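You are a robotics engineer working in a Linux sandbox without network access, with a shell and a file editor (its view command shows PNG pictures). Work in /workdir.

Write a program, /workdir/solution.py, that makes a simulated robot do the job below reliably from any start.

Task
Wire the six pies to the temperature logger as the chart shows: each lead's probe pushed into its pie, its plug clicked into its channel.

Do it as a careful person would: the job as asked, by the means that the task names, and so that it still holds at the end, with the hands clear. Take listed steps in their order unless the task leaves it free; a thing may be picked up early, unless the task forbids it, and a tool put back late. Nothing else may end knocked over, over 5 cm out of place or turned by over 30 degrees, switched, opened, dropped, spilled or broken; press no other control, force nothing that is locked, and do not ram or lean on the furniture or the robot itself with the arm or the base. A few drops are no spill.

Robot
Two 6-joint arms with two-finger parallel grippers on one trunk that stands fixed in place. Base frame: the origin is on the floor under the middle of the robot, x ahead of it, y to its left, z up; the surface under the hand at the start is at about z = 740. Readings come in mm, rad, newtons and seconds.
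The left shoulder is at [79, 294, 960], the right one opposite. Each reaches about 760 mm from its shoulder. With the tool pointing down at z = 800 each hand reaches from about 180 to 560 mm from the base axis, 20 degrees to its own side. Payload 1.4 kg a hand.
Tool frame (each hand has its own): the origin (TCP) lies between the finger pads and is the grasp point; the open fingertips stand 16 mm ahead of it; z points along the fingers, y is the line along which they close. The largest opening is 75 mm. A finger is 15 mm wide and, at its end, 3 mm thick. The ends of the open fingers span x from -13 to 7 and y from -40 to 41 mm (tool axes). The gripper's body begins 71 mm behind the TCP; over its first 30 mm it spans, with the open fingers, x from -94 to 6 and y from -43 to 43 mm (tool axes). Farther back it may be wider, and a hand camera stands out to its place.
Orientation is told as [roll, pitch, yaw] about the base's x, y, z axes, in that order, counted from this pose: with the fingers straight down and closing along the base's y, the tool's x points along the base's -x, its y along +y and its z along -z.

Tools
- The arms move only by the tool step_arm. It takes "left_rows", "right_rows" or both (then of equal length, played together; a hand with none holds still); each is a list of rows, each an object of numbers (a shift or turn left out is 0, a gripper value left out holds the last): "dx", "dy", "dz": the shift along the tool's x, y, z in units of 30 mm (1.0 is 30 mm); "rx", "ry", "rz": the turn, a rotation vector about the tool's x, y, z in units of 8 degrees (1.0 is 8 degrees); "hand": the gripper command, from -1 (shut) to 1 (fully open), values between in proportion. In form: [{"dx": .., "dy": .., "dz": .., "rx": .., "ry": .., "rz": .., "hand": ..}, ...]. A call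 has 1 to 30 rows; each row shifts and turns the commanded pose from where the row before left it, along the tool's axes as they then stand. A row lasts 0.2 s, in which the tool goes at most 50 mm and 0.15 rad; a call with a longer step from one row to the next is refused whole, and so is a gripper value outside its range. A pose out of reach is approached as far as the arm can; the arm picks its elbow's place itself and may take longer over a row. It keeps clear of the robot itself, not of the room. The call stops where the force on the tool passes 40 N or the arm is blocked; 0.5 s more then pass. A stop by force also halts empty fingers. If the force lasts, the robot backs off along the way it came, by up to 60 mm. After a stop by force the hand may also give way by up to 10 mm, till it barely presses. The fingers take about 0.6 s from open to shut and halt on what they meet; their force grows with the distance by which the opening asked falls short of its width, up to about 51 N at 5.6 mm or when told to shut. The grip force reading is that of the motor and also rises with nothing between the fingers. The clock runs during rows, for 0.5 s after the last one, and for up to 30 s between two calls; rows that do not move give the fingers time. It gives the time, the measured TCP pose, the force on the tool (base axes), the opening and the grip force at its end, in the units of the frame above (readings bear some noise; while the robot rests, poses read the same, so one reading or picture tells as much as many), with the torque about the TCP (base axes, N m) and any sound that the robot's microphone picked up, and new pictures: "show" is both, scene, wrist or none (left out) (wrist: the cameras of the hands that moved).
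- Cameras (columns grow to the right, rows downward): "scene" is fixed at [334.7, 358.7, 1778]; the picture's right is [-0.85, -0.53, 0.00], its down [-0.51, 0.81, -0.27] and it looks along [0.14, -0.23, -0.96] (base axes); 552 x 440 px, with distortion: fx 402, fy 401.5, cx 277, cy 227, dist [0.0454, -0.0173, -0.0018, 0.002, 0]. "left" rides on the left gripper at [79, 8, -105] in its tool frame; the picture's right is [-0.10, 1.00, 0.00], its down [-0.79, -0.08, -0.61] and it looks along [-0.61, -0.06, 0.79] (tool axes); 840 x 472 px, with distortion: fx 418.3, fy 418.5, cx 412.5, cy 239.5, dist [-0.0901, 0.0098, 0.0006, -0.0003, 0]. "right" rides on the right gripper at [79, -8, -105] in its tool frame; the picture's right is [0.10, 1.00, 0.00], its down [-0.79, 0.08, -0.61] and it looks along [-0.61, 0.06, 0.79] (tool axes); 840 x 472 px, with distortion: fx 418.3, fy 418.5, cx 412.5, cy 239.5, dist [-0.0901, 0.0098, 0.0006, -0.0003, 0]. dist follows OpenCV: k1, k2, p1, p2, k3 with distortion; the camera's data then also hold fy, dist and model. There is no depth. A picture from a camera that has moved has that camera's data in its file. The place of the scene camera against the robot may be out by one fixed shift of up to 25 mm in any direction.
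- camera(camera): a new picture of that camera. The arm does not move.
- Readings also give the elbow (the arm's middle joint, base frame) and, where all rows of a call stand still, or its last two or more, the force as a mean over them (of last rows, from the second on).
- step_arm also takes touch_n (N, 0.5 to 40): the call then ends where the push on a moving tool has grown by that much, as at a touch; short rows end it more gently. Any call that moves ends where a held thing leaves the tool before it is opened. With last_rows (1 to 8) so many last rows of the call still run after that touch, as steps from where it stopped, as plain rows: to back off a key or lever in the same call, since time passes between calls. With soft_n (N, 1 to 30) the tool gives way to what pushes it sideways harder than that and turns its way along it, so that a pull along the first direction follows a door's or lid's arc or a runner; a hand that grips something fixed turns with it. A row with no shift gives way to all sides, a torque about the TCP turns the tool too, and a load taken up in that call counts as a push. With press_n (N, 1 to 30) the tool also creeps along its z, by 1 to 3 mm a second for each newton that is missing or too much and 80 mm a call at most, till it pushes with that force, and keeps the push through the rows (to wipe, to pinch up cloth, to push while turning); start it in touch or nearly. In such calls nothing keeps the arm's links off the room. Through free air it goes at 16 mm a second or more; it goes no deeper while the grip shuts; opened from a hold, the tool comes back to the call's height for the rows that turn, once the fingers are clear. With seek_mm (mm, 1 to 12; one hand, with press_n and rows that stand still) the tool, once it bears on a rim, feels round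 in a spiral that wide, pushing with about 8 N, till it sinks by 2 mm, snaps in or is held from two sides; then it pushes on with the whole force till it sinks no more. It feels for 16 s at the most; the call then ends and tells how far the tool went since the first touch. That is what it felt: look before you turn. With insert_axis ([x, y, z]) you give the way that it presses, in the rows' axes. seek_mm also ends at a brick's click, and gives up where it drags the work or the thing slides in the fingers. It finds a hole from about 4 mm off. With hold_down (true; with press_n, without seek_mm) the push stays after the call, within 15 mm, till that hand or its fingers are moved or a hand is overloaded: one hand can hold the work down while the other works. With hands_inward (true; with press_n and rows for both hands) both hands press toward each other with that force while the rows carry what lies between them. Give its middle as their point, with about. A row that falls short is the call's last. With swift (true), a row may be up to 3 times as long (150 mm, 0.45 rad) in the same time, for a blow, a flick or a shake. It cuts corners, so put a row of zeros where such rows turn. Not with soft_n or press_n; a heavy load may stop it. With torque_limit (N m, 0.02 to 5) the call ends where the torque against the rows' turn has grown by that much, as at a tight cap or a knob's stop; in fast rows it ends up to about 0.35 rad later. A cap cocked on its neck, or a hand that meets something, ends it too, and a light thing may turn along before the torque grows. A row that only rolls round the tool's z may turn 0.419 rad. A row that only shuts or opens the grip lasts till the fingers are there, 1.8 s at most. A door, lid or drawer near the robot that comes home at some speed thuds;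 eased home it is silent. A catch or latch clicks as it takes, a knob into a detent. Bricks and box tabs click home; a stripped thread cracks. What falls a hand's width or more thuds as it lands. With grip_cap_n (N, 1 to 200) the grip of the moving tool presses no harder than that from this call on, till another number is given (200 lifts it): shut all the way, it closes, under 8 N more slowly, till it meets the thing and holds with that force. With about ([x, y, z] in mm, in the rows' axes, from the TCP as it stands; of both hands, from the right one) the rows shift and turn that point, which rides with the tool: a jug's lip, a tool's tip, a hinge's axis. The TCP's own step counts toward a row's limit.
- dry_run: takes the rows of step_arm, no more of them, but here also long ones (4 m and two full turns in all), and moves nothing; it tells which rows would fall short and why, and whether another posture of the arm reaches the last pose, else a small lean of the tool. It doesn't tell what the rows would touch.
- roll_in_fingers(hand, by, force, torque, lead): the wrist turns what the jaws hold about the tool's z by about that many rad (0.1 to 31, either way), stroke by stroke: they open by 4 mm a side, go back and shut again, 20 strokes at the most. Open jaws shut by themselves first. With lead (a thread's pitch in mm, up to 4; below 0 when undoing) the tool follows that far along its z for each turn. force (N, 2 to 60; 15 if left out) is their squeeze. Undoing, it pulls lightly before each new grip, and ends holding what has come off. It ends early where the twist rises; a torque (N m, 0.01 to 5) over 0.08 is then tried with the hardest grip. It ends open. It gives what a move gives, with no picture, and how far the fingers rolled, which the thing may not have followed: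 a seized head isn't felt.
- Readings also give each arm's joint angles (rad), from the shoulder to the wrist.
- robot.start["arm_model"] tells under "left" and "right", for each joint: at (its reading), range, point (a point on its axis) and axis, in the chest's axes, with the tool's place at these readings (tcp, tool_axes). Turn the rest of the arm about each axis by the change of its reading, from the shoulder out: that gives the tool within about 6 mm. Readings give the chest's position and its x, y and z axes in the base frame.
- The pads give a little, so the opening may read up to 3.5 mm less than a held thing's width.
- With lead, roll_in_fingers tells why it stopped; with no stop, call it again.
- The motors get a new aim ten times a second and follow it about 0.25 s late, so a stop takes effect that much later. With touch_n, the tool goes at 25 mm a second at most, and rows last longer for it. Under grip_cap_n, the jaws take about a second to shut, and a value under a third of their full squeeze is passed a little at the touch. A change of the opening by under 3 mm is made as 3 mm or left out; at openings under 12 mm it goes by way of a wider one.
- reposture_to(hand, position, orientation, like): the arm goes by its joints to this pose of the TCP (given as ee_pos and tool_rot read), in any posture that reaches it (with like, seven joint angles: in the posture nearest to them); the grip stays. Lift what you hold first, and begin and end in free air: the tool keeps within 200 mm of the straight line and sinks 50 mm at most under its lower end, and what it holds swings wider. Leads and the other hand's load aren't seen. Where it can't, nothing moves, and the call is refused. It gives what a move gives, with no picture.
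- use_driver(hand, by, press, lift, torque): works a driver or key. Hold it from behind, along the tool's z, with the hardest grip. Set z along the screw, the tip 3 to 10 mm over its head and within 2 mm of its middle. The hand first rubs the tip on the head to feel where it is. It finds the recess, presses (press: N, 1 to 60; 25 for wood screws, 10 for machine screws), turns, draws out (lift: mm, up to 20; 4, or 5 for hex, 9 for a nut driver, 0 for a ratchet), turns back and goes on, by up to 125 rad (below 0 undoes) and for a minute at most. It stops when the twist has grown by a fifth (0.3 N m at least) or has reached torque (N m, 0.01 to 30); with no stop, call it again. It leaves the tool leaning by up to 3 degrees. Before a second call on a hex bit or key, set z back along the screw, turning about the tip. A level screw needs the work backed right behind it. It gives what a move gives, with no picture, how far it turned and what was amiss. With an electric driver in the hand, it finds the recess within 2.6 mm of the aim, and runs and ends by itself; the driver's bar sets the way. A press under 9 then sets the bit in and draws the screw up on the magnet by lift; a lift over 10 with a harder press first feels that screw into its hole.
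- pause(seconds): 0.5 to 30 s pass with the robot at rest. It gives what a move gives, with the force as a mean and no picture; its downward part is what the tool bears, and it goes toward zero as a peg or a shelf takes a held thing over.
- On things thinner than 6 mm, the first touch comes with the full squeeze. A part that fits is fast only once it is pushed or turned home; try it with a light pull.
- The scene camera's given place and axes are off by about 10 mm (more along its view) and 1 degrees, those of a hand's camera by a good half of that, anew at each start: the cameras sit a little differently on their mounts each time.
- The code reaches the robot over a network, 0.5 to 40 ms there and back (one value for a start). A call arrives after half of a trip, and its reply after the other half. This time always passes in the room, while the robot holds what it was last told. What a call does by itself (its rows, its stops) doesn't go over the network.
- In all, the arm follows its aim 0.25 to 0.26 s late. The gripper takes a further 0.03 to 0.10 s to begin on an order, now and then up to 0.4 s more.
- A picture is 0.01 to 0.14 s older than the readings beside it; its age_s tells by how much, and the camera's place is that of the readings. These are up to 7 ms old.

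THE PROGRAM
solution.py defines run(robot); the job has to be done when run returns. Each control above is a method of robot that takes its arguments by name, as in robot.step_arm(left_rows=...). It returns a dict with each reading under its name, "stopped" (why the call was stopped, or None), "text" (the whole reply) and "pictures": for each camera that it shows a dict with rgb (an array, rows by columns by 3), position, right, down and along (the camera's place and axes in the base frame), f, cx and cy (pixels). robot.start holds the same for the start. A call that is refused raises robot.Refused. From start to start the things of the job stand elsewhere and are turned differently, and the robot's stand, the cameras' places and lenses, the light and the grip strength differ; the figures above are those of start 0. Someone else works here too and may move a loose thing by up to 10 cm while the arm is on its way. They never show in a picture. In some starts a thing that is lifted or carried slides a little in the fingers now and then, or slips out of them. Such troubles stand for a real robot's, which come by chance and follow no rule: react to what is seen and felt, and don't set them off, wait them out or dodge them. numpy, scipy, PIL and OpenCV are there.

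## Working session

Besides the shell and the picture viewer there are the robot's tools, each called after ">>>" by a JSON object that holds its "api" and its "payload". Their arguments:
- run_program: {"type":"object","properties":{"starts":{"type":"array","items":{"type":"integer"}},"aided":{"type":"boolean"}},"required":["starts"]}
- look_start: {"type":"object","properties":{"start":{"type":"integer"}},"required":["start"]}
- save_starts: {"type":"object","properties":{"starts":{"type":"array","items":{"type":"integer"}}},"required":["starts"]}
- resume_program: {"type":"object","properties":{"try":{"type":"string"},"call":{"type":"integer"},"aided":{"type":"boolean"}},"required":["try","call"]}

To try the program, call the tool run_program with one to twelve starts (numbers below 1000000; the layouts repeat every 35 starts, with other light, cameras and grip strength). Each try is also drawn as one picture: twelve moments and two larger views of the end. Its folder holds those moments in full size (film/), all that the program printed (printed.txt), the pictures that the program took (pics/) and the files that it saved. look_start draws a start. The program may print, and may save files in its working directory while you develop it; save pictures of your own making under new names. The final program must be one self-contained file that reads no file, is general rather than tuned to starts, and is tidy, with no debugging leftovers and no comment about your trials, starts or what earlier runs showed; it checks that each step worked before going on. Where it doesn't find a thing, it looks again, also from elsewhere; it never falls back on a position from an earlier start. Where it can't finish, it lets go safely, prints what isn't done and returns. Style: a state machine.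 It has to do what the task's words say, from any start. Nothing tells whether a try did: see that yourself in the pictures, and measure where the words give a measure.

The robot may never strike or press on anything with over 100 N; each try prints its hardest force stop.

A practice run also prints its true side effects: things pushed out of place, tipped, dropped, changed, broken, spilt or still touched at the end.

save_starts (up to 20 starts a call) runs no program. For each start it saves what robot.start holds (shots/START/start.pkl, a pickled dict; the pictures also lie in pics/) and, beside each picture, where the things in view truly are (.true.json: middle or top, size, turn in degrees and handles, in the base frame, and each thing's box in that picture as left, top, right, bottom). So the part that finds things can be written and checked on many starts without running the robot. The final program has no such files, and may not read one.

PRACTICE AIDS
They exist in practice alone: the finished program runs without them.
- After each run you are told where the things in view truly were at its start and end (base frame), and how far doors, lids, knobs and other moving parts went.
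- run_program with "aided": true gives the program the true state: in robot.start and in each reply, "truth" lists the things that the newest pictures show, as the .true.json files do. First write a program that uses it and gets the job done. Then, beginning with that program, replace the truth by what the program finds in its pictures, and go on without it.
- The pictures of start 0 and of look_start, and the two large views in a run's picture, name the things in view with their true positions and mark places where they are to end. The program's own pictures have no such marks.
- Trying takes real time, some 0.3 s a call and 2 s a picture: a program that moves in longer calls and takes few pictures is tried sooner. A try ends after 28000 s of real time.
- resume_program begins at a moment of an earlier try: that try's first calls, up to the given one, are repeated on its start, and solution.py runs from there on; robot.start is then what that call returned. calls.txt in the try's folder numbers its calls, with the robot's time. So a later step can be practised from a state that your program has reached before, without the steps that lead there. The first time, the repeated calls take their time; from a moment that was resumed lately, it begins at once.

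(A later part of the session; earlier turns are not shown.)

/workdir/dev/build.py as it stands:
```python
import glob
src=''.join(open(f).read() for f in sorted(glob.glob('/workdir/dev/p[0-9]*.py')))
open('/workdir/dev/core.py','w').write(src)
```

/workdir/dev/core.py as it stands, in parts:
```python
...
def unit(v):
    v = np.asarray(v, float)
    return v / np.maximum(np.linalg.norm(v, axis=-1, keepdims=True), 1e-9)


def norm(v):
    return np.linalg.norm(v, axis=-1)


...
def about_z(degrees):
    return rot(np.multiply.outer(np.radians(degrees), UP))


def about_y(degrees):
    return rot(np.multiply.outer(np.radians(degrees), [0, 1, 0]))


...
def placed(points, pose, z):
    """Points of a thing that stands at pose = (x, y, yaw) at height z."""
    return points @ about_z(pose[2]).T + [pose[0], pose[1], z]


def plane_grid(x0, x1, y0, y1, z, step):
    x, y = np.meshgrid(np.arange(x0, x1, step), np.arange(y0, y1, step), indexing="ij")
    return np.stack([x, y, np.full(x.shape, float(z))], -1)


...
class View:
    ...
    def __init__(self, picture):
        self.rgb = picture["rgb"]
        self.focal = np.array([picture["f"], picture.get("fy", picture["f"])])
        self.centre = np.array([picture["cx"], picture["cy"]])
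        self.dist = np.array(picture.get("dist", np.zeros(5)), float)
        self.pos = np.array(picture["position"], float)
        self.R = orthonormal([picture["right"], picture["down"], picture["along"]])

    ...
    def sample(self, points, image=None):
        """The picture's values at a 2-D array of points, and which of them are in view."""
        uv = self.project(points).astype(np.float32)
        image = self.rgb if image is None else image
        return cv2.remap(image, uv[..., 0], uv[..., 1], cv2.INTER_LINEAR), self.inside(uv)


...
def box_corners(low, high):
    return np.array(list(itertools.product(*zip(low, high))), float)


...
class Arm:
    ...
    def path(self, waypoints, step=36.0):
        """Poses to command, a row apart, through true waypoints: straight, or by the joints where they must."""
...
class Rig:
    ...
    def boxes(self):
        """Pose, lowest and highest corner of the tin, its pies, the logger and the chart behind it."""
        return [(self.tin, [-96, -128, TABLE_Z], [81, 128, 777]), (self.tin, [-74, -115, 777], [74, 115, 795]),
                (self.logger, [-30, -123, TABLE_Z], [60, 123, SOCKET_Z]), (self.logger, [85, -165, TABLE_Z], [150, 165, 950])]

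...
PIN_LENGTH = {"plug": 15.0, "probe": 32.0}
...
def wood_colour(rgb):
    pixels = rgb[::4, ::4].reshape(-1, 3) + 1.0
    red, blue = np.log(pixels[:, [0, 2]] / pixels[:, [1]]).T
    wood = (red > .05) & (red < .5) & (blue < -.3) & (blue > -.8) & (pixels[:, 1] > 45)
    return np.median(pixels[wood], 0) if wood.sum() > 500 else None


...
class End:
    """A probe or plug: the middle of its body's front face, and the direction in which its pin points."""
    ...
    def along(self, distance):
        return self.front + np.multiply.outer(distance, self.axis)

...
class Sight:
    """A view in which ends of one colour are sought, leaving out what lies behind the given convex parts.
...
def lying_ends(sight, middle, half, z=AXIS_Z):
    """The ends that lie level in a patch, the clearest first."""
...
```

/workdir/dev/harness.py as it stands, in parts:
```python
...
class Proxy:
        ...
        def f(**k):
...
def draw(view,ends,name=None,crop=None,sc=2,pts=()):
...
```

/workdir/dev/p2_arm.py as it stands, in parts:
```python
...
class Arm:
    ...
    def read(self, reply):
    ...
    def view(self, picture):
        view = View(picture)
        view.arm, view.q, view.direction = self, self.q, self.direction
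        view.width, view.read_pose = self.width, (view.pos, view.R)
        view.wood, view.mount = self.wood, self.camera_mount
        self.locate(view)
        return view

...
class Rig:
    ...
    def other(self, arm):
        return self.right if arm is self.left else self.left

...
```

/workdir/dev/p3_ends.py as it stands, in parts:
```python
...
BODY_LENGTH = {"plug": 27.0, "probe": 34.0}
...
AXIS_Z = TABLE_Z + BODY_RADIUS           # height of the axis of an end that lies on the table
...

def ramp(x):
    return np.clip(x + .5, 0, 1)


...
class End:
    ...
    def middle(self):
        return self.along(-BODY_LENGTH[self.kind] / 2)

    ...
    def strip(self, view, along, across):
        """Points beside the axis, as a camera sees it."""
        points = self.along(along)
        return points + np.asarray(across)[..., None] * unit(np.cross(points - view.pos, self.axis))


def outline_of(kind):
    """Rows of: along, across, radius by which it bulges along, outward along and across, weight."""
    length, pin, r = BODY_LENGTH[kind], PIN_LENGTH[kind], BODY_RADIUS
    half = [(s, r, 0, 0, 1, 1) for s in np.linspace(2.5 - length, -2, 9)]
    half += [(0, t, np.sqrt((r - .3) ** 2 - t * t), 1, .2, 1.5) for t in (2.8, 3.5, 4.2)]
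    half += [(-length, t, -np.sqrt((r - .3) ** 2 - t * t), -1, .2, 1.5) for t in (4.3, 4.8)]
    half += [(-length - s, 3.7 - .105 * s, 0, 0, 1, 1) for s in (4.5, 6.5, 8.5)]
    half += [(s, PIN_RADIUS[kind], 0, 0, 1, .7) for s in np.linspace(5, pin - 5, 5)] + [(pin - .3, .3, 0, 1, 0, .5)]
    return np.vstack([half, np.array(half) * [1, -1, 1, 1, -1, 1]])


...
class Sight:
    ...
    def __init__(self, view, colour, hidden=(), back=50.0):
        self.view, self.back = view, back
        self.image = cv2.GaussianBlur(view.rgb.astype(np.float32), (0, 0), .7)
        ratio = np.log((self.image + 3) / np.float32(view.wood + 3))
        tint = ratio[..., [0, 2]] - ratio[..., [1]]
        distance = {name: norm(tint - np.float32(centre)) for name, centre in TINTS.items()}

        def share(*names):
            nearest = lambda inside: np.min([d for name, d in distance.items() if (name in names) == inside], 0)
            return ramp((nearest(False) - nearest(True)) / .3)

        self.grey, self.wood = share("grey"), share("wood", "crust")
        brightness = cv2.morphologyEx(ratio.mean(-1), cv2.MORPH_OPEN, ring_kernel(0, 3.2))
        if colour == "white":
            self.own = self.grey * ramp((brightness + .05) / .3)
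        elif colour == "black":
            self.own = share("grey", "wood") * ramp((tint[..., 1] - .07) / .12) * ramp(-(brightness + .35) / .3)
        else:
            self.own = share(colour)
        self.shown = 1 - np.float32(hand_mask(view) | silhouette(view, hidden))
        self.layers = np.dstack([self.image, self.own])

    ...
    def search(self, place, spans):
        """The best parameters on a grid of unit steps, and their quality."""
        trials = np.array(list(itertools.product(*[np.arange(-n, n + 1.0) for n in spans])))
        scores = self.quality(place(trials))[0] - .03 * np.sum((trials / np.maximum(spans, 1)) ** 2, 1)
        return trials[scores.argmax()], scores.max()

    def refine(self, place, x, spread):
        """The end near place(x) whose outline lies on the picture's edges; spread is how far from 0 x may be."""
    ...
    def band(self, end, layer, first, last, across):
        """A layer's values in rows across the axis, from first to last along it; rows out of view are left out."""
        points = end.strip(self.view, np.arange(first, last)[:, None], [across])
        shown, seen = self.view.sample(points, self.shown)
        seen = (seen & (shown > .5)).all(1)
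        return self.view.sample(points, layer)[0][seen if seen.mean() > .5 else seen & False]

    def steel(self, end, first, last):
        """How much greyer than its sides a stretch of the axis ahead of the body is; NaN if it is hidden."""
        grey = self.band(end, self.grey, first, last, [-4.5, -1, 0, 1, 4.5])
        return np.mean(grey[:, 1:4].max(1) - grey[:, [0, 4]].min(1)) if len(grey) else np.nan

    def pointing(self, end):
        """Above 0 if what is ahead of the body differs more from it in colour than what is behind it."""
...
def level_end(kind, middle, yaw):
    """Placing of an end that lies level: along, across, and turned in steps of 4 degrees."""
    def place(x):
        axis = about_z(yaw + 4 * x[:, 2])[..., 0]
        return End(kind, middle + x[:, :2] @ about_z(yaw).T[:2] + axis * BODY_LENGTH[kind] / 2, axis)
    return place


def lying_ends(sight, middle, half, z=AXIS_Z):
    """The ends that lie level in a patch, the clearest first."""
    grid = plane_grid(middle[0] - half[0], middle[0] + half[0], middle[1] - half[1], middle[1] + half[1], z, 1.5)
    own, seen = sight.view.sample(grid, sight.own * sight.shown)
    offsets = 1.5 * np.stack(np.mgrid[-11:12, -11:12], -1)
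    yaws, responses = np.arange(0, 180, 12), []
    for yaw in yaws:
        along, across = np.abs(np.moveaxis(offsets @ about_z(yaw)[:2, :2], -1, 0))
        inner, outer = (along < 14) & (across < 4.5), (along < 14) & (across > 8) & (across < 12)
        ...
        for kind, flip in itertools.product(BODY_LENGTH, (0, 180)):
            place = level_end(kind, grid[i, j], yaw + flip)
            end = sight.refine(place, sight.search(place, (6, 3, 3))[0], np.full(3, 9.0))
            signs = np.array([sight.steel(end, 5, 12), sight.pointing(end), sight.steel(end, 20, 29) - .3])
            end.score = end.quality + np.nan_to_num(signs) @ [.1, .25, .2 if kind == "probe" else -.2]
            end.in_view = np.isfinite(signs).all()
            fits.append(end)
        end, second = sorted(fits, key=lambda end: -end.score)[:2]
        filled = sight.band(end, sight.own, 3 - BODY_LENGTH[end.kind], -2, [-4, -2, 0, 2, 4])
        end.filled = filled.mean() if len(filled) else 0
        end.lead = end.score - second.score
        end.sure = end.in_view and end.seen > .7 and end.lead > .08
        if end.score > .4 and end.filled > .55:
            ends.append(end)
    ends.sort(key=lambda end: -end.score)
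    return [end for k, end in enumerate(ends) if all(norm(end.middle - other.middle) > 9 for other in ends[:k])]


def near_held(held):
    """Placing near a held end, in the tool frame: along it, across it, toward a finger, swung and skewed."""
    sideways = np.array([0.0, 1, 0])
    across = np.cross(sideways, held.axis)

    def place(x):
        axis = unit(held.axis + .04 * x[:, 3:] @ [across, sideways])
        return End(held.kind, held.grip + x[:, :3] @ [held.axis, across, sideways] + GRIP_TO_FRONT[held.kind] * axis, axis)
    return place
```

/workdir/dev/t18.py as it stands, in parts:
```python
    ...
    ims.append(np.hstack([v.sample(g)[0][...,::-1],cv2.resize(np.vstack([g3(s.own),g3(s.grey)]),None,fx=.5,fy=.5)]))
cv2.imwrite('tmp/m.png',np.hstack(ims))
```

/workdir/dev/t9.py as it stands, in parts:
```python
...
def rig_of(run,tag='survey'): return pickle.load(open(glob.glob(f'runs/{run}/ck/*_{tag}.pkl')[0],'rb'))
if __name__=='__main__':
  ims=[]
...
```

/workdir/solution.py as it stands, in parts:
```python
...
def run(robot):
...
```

```bash
cd /workdir; cat > dev/ev.py <<'E'
import sys,time,pickle,glob,json; sys.path.insert(0,'dev')
from core import *
import harness as H
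np.set_printoptions(precision=1,suppress=True,linewidth=200)
def views(run):
    out=[]; fh=open(f'runs/{run}/views.pkl','rb')
    files={f:np.array(json.load(open(f))['position']) for f in glob.glob(f'runs/{run}/pics/*t.json')}
    used=set()
    while 1:
        try: v=pickle.load(fh)
        except EOFError: break
        c=[f for f in sorted(files) if f.endswith(v.arm+'.json') and f not in used and norm(files[f]-v.read_pose[0])<.2]
        if not c: continue
        used.add(c[0]); v.file=c[0][:-4]+'png'; out.append(v)
    return out
def load(v): v.rgb=cv2.imread(v.file)[...,::-1].copy(); return v
def truths(vs):
    T={}
    for v in vs:
        for t in v.truth or []:
            if t['name'].endswith(('plug','probe')):
                c,k=t['name'].split(); ax=-about_z(t['yaw']+90)[:,0]
                if ax[0]>0: ax=-ax
                T.setdefault((c,k),End(k,np.array(t['centre'])+ax*(11 if k=='plug' else 6),ax))
    return T
class FakeRig(Rig):
    def __init__(s,v): s.tin,s.logger=v.tin,v.logger
def one(run):
    vs=views(run); T=truths(vs); rows=[]
    for v in vs:
        if v.tag not in('over','close','hover') and not(run.startswith('012') and v.n in(65,67,69,71)and v.tin is not None and v.width>20): continue
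        load(v); furn=[placed(box_corners(lo,hi),pose,0) for pose,lo,hi in FakeRig(v).boxes()[:3]]
        for c in COL[v.arm]:
            if (c,'plug') not in T or (c,'probe') not in T: continue
            s=Sight(v,c,furn); mid=(T[c,'plug'].middle+T[c,'probe'].middle)/2
            es=lying_ends(s,(380,mid[1]),(210,220))
            for k in('plug','probe'):
                t=T[c,k]; pts=t.along(np.linspace(-45,PIN_LENGTH[k]+8,9))[None]+np.array([[[0,14,0]],[[0,-14,0]]])
                sh,se=v.sample(pts,s.shown); vis=(sh*se).mean()
                near=[e for e in es if norm(e.middle-t.middle)<27 and all(norm(e.middle-t.middle)<=norm(e.middle-T[c,j].middle)+14 for j in('plug','probe'))]
                e=min(near,key=lambda e:(e.kind!=k,-e.score)) if near else None
                if e is not None: e.used=True
                st='miss' if e is None else 'ok' if e.kind==k and e.axis@t.axis>.9 else 'flip' if e.kind==k else 'kind'
                rows.append((run,v.n,v.tag,c,k,st,vis,e,v))
            for e in es:
                if not hasattr(e,'used'): rows.append((run,v.n,v.tag,c,e.kind,'false',1,e,v))
    return rows
COL={'left':('green','blue','red'),'right':('black','white')}
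if __name__=='__main__':
    from multiprocessing import Pool
    if len(sys.argv)>1: COL={'left':(),'right':('black','white')}
    rows=sum(Pool(2).map(one,[r.split('/')[-1] for r in sorted(glob.glob('runs/013*'))+['runs/012_start0']]),[])
    from collections import Counter
    for c in('green','blue','red','black','white'):
        r=[x for x in rows if x[3]==c and x[6]>.95]
        if r: print(c,dict(Counter((x[5],bool(x[7] and x[7].sure)) for x in r)),'ok score pct',np.percentile([x[7].score for x in r if x[5]=='ok'],[0,5,50]).round(2).tolist(),'q',np.percentile([x[7].quality for x in r if x[5]=='ok'],[0,5,50]).round(2).tolist())
    bad=[x for x in rows if x[5]!='ok' and (x[6]>.95 and x[5]=='miss' or x[7] and x[7].sure)]
    ims=[]
    for x in bad[:36]:
        e=x[7] or truths(views(x[0]))[x[3],x[4]]
        im=H.draw(x[8],[e],None,55,2); cv2.putText(im,f'{x[0][-1]}.{x[1]} {x[3]} {x[4]} {x[5]}',(2,14),0,.5,(255,255,255),1)
        if x[7]: cv2.putText(im,f's{e.score:.2f} q{e.quality:.2f} f{e.filled:.2f} l{e.lead:.2f}',(2,212),0,.42,(255,255,255),1)
        ims.append(im)
    print(len(bad))
    while len(ims)%6: ims.append(ims[0]*0)
    if ims: cv2.imwrite('tmp/m.png',np.vstack([np.hstack(ims[i:i+6]) for i in range(0,len(ims),6)]))
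E
time python3 dev/ev.py; head -qn1 runs/013*/log.txt; grep -h RESYNC runs/013*/log.txt | head
```

```text
green {('ok', True): 56, ('miss', False): 1} ok score pct [0.83, 0.89, 1.01] q [0.54, 0.64, 0.77]
blue {('ok', True): 46, ('ok', False): 4, ('miss', False): 1, ('false', False): 1} ok score pct [0.45, 0.74, 0.98] q [0.36, 0.51, 0.67]
red {('ok', True): 24, ('kind', False): 2, ('ok', False): 2} ok score pct [0.77, 0.83, 1.02] q [0.57, 0.61, 0.7]
black {('ok', True): 76, ('false', True): 28, ('false', False): 23, ('kind', False): 9, ('flip', False): 3, ('kind', True): 3, ('flip', True): 3, ('ok', False): 4, ('miss', False): 2} ok score pct [0.61, 0.69, 0.89] q [0.36, 0.39, 0.56]
white {('ok', True): 53, ('false', True): 2, ('miss', False): 14, ('ok', False): 10, ('kind', False): 5, ('kind', True): 2, ('flip', False): 1} ok score pct [0.56, 0.62, 0.88] q [0.34, 0.43, 0.6]
62
[68 70] [282.  -27.4   3.1] [420.4 -34.2   0.5]
[62 61] [308.5 -29.6  -0.5] [457.5 -26.8  -2. ]
[58 62] [314.8  14.7   2.1] [459.2  36.3   5.9]
[63 62] [373.7 -14.6  -5.5] [512.4 -35.8  -1.1]
[69 62] [448.8 100.7   1.8] [592.1 120.3   1.6]
[69 66] [387.5  75.4   1.2] [524.1  93.9   2.3]
[63 64] [323.   56.8  -4.1] [471.4  44.6  -6. ]
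[60 61] [387.8  29.1  -3.8] [529.1  26.2   1.8]
real	1m6.513s
user	2m9.901s
sys	0m0.772s
```

View /workdir/tmp/m.png

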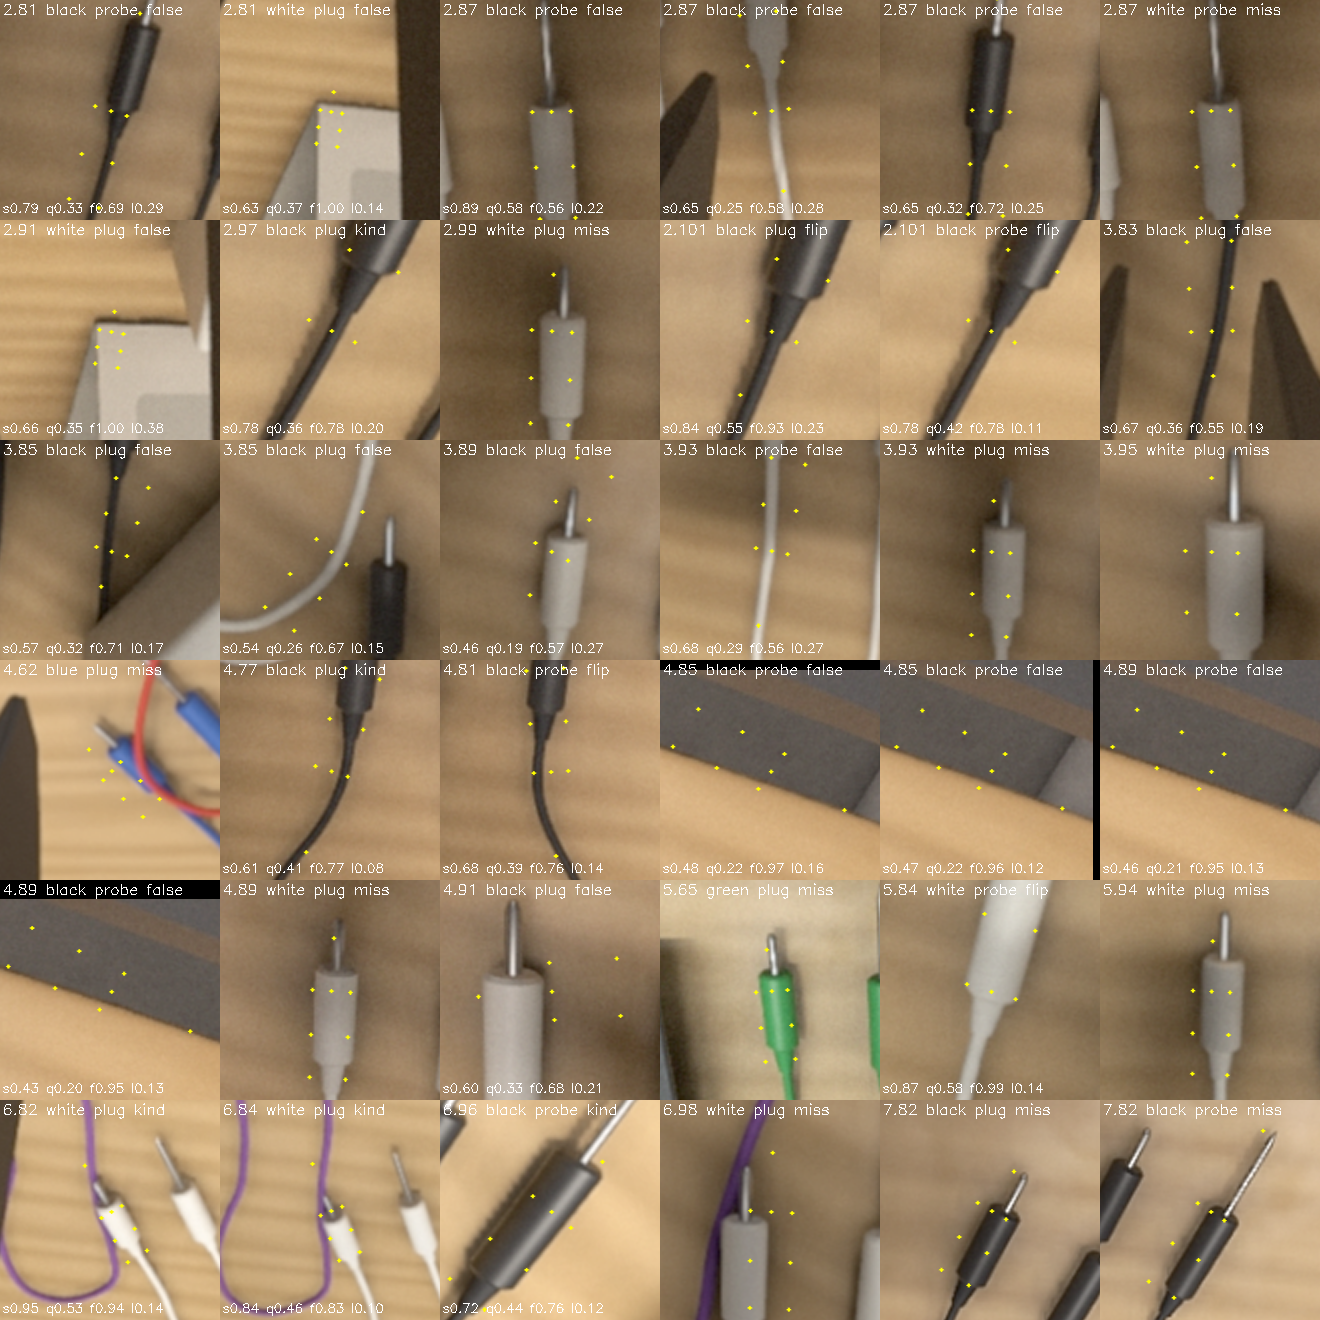

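```bash
cd /workdir; python3 - <<'E'
s=open('dev/p3_ends.py').read()
s=s.replace('''def ramp(x):''','''def against_wood(image, wood):
    """Logarithms of a picture's colours less those of the wood nearby, so that shade drops out."""
    ratio = np.log((image + 3) / np.float32(wood + 3))
    small = ratio[::4, ::4]
    weight = np.float32((norm(small[..., [0, 2]] - small[..., [1]]) < .17) & (small[..., 1] > -1.5))[..., None]
    sums = cv2.GaussianBlur(np.dstack([small * weight, weight]), (0, 0), 3.5)
    return ratio - cv2.resize(sums[..., :3] / (sums[..., 3:] + .01), image.shape[1::-1])


def ramp(x):''')
s=s.replace("        ratio = np.log((self.image + 3) / np.float32(view.wood + 3))\n","        ratio = against_wood(self.image, view.wood)\n")
s=s.replace("        self.shown = 1 - np.float32(hand_mask","        self.ratio = ratio  # dev\n        self.shown = 1 - np.float32(hand_mask")
open('dev/p3_ends.py','w').write(s)
E
python3 dev/build.py; cat > dev/t19.py <<'E'
import sys; sys.path.insert(0,'dev')
from ev import *
import ev
ev.COL={'left':(),'right':('black','white')}
from multiprocessing import Pool
rows=sum(Pool(2).map(one,[r.split('/')[-1] for r in sorted(glob.glob('runs/013*'))+['runs/012_start0']]),[])
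img=np.full((500,1500,3),255,np.uint8)
for run,n,tag,c,k,st,vis,e,v in rows:
    if st!='ok' or e.quality<.42 or vis<.95: continue
    s=Sight(v,c)
    for col,b in (((0,0,0) if c=='black' else (255,100,0),s.band(e,s.ratio,3-BODY_LENGTH[k],-3,[-4,-2,0,2,4])),((0,160,255),s.band(e,s.ratio,3-BODY_LENGTH[k],-3,[-10,-8,8,10])),((0,200,0),s.band(e,s.ratio,5,11,[0])),((255,0,255),s.band(e,s.ratio,-11-BODY_LENGTH[k],-5-BODY_LENGTH[k],[0]))):
        b=b.reshape(-1,3)[::3]
        for r,g,bl in b:
            cv2.circle(img,(int(200+600*(bl-r)),int(150-130*(r+g+bl)/3)),1,col,-1)
for x in range(0,11): cv2.line(img,(200+60*x,490),(200+60*x,500),0)
for y in np.arange(-2,1.1,.5): cv2.line(img,(0,int(150-130*y)),(20 if y else 900,int(150-130*y)),0)
cv2.imwrite('tmp/m.png',img[:,:900])
E
python3 dev/t19.py
```

```text
(no output)
```

View /workdir/tmp/m.png

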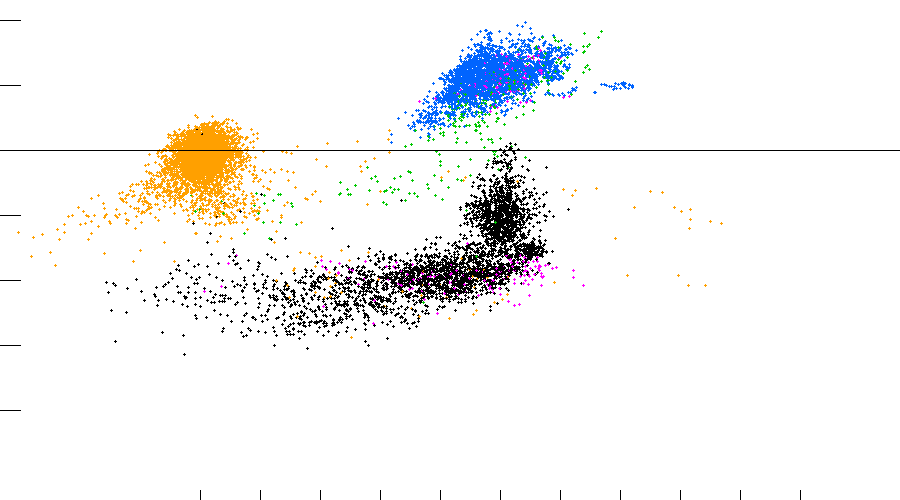

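```bash
cd /workdir; python3 - <<'E'
s=open('dev/p3_ends.py').read()
a=s.index('        self.grey, self.wood = share'); b=s.index('        else:\n            self.own = share(colour)')
s=s[:a]+'''        self.grey, brightness = share("grey"), ratio.mean(-1)
        if colour == "white":
            self.own = self.grey * ramp((brightness - .1) / .2)
        elif colour == "black":
            sheen = 2.6 * np.clip(tint[..., 1] - tint[..., 0], 0, .52) ** 2
            self.own = share("grey", "wood") * ramp((sheen - .72 - brightness) / .2)
'''+s[b:]
s=s.replace("-1, .2, 1.5) for t in (4.3, 4.8)]","-1, .2, 2.5) for t in (4.3, 4.8)]")
s=s.replace("[-4.5, -1, 0, 1, 4.5])\n        return np.mean(grey[:, 1:4].max(1)","[-4.5, -.7, 0, .7, 4.5])\n        return np.mean(grey[:, 1:4].mean(1)")
a=s.index('        filled = sight.band'); b=s.index('        end.lead =')
s=s[:a]+'''        across = sight.band(end, sight.own, 3 - BODY_LENGTH[end.kind], -2, [-10, -4, -2, 0, 2, 4, 10])
        across = across.mean(0) if len(across) else np.zeros(7)
        end.filled = np.sort(across[1:6])[1] - .6 * across[[0, 6]].max()
'''+s[b:]
s=s.replace("if end.score > .4 and end.filled > .55:","if end.score > .5 and end.quality > .33 and end.filled > .5:")
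s=s.replace("norm(end.middle - other.middle) > 9 for","norm(end.middle - other.middle) > 11 for")
open('dev/p3_ends.py','w').write(s)
E
python3 dev/build.py; python3 dev/ev.py
```

```text
green {('ok', True): 54, ('miss', False): 1, ('ok', False): 2} ok score pct [0.78, 0.81, 0.98] q [0.51, 0.61, 0.76]
blue {('ok', True): 41, ('ok', False): 4, ('miss', False): 4, ('kind', True): 1, ('kind', False): 1} ok score pct [0.67, 0.73, 0.92] q [0.47, 0.49, 0.62]
red {('ok', True): 24, ('miss', False): 1, ('kind', False): 1, ('ok', False): 2} ok score pct [0.73, 0.81, 0.96] q [0.54, 0.59, 0.67]
black {('ok', True): 76, ('kind', False): 5, ('ok', False): 5, ('miss', False): 10, ('flip', False): 2, ('kind', True): 2, ('false', False): 1} ok score pct [0.76, 0.8, 1.07] q [0.43, 0.59, 0.8]
white {('ok', True): 54, ('ok', False): 20, ('kind', False): 6, ('kind', True): 1, ('miss', False): 2, ('flip', False): 2} ok score pct [0.72, 0.79, 0.94] q [0.46, 0.52, 0.69]
28
```

View /workdir/tmp/m.png

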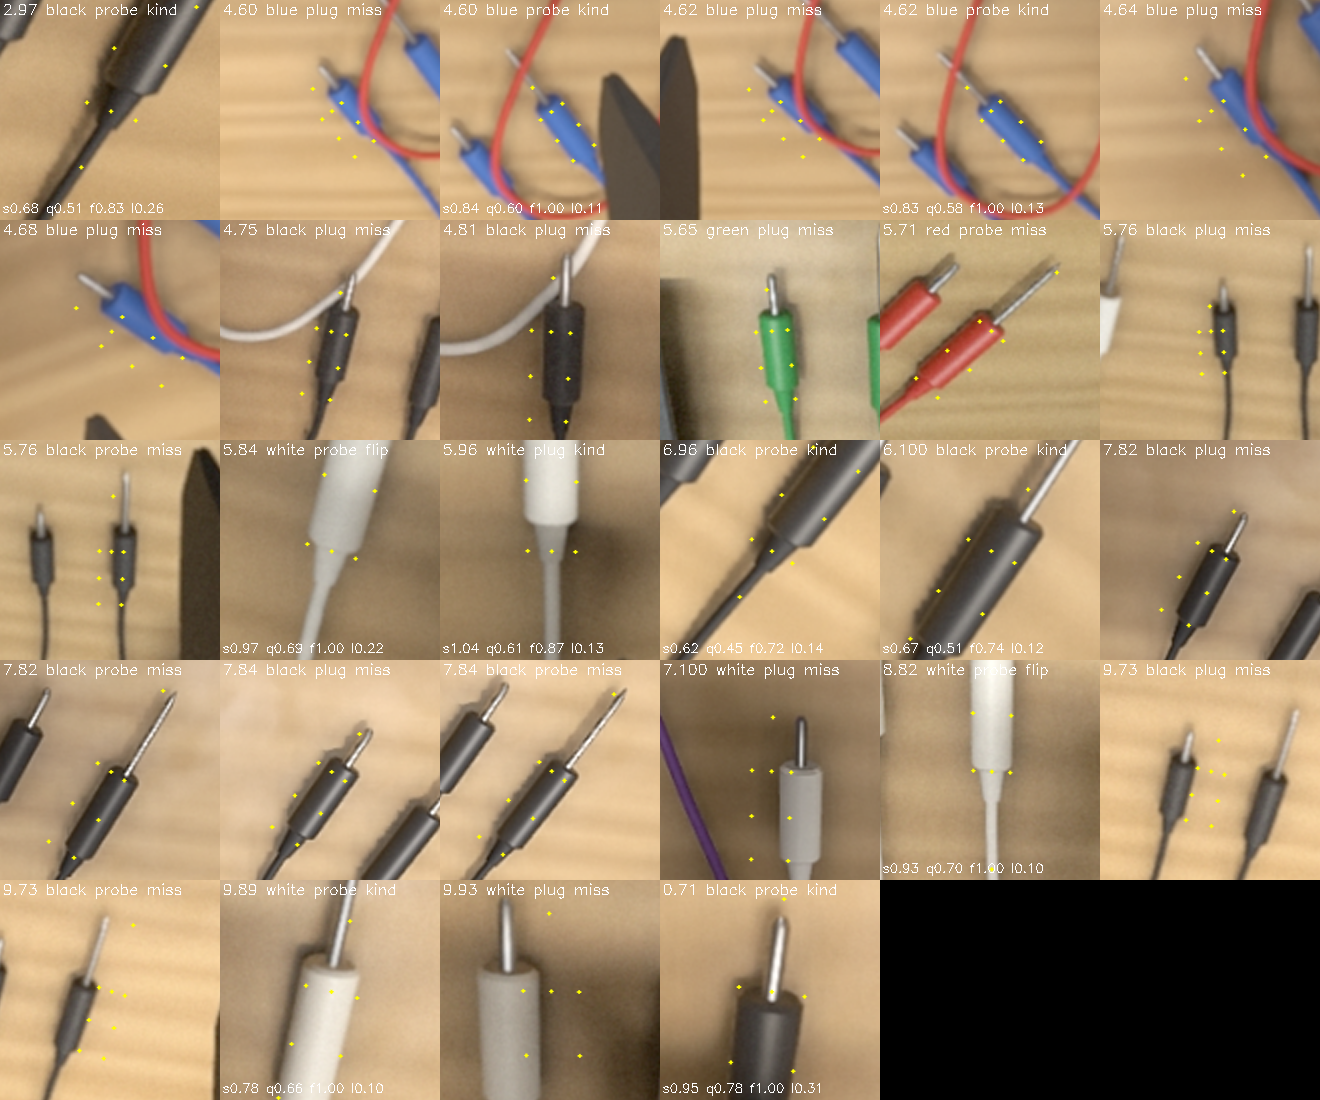

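```bash
cd /workdir; cat > dev/t20.py <<'E'
import sys; sys.path.insert(0,'dev')
from ev import *
ims=[]
for run,n,c in (('013_start5',65,'green'),('013_start5',71,'red'),('013_start5',76,'black'),('013_start7',84,'black'),('013_start7',100,'white'),('013_start9',73,'black')):
    v=load([v for v in views(run) if v.n==n][0]); s=Sight(v,c,[placed(box_corners(lo,hi),pose,0) for pose,lo,hi in FakeRig(v).boxes()[:3]])
    print(run,n,v.wood,wood_colour(v.rgb))
    im=v.rgb[...,::-1].copy(); im[s.shown<.5]//=2; im[(s.own*s.shown)>.5]=(255,0,255); ims.append(cv2.resize(im,None,fx=.6,fy=.6))
cv2.imwrite('tmp/m.png',np.vstack([np.hstack(ims[:3]),np.hstack(ims[3:])]))
E
python3 dev/t20.py
```

```text
013_start5 65 [166. 136.  88.] [161. 131.  84.]
013_start5 71 [166. 136.  88.] [167. 136.  87.]
013_start5 76 [177.  140.5  90. ] [159. 125.  79.]
013_start7 84 [183. 140.  91.] [178. 137.  88.]
013_start7 100 [183. 140.  91.] [156. 119.  76.]
013_start9 73 [192. 146.  90.] [199. 153.  94.]
```

View /workdir/tmp/m.png

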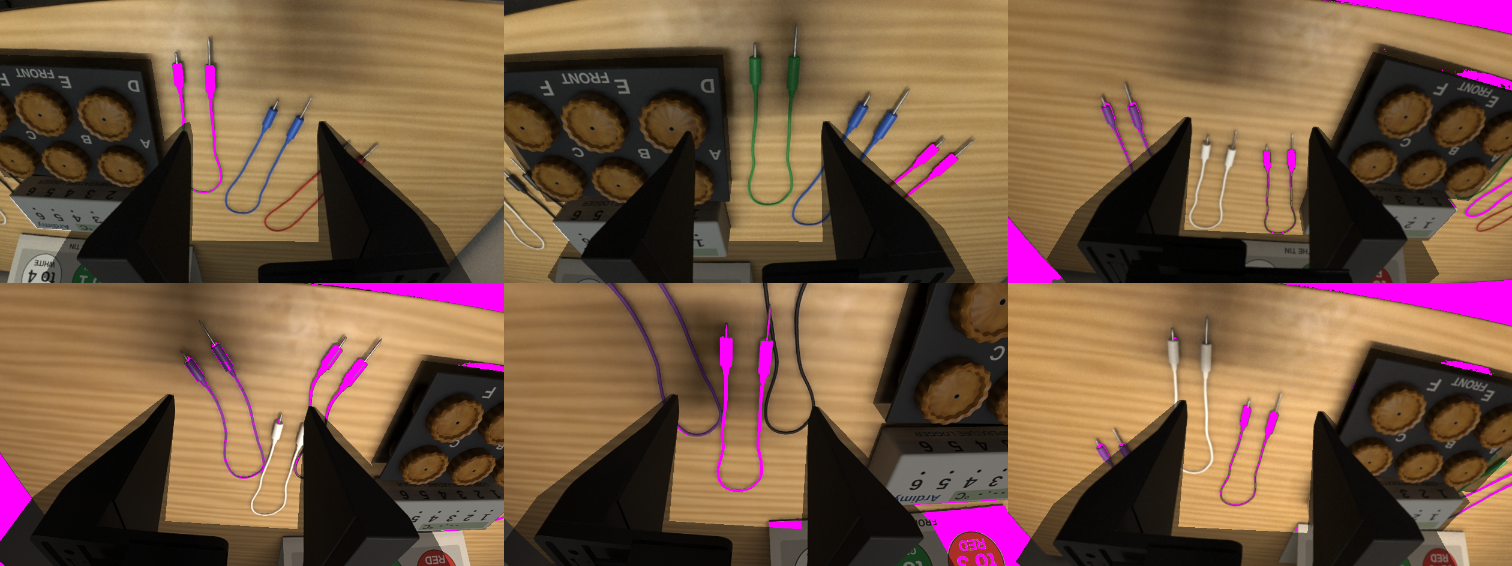

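```bash
cd /workdir; python3 - <<'E'
s=open('dev/p3_ends.py').read()
a=s.index('def lying_ends'); b=s.index('def near_held')
s=s[:a]+'''def likely_bodies(sight, middle, half, z):
    """Middles and directions of the blobs in a patch that have the size of an end's body."""
    grid = plane_grid(middle[0] - half[0], middle[0] + half[0], middle[1] - half[1], middle[1] + half[1], z, 1.5)
    own, seen = sight.view.sample(grid, sight.own * sight.shown)
    offsets = 1.5 * np.stack(np.mgrid[-13:14, -13:14], -1)
    yaws, responses = np.arange(0, 180, 12), []
    for yaw in yaws:
        along, across = np.moveaxis(offsets @ about_z(yaw)[:2, :2], -1, 0)
        strips = [(np.abs(along) < 17) & (np.abs(across - at) < width) for at, width in ((0, 5), (-10, 2), (10, 2))]
        inner, *sides = (cv2.filter2D(own * seen, -1, strip / strip.sum()) for strip in strips)
        responses.append(inner - .8 * np.max(sides, 0))
    best = np.max(responses, 0)
    for _ in range(6):
        peak = np.unravel_index(best.argmax(), best.shape)
        if best[peak] < .4:
            return
        yield grid[peak], yaws[np.argmax([response[peak] for response in responses])]
        best[norm(grid - grid[peak]) < 17] = 0


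def end_at(sight, middle, yaw):
    """The end that best explains a blob, with its score and whether its kind and direction are sure; or None."""
    fits = []
    for kind, flip in itertools.product(BODY_LENGTH, (0, 180)):
        place = level_end(kind, middle, yaw + flip)
        end = sight.refine(place, sight.search(place, (9, 3, 3))[0], np.full(3, 9.0))
        signs = np.array([sight.steel(end, 5, 12), sight.pointing(end), sight.steel(end, 20, 29) - .3])
        end.score = end.quality + np.nan_to_num(signs) @ [.1, .25, .2 if kind == "probe" else -.2]
        end.in_view = np.isfinite(signs).all()
        fits.append(end)
    end, second = sorted(fits, key=lambda end: -end.score)[:2]
    across = sight.band(end, sight.own, 3 - BODY_LENGTH[end.kind], -2, [-10, -4, -2, 0, 2, 4, 10])
    across = across.mean(0) if len(across) else np.zeros(7)
    end.filled = np.sort(across[1:6])[2] - .6 * across[[0, 6]].max()
    end.lead = end.score - second.score
    end.sure = end.in_view and second.in_view and end.seen > .7 and end.lead > .08
    return end if end.score > .5 and end.quality > .33 and end.filled > .5 else None


def lying_ends(sight, middle, half, z=AXIS_Z):
    """The ends that lie level in a patch, the clearest first."""
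    ends = filter(None, (end_at(sight, *blob) for blob in likely_bodies(sight, middle, half, z)))
    ends = sorted(ends, key=lambda end: -end.score)
    return [end for k, end in enumerate(ends) if all(norm(end.middle - other.middle) > 11 for other in ends[:k])]


'''+s[b:]
s=s.replace('''        axis = unit(held.axis + .04 * x[:, 3:] @ [across, sideways])
''','''        axis = unit(about_y(2 * x[:, 3]) @ held.axis + .04 * x[:, 4:] * sideways)
''')
s=s.replace('''    sideways = np.array([0.0, 1, 0])
    across = np.cross(sideways, held.axis)
''','''    sideways = np.array([0.0, 1, 0])
    across = unit(np.cross(sideways, held.axis))
''')
open('dev/p3_ends.py','w').write(s)
E
python3 dev/build.py; time python3 dev/ev.py
```

```text
green {('ok', True): 55, ('false', True): 29, ('false', False): 4, ('kind', False): 1, ('ok', False): 1} ok score pct [0.78, 0.8, 0.97] q [0.51, 0.61, 0.75]
blue {('ok', True): 43, ('ok', False): 4, ('false', True): 14, ('miss', False): 2, ('kind', True): 1, ('false', False): 4, ('kind', False): 1} ok score pct [0.69, 0.72, 0.93] q [0.46, 0.49, 0.62]
red {('ok', True): 25, ('false', False): 2, ('false', True): 4, ('ok', False): 3} ok score pct [0.81, 0.83, 0.94] q [0.56, 0.62, 0.67]
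black {('ok', True): 81, ('ok', False): 12, ('false', True): 22, ('false', False): 33, ('flip', False): 4, ('kind', False): 2, ('kind', True): 1} ok score pct [0.75, 0.81, 1.06] q [0.51, 0.6, 0.79]
white {('ok', False): 21, ('false', False): 38, ('false', True): 45, ('ok', True): 53, ('flip', True): 3, ('flip', False): 2, ('kind', False): 5, ('kind', True): 1} ok score pct [0.69, 0.79, 0.95] q [0.41, 0.52, 0.71]
128
real	1m59.204s
user	3m49.433s
sys	0m1.235s
```

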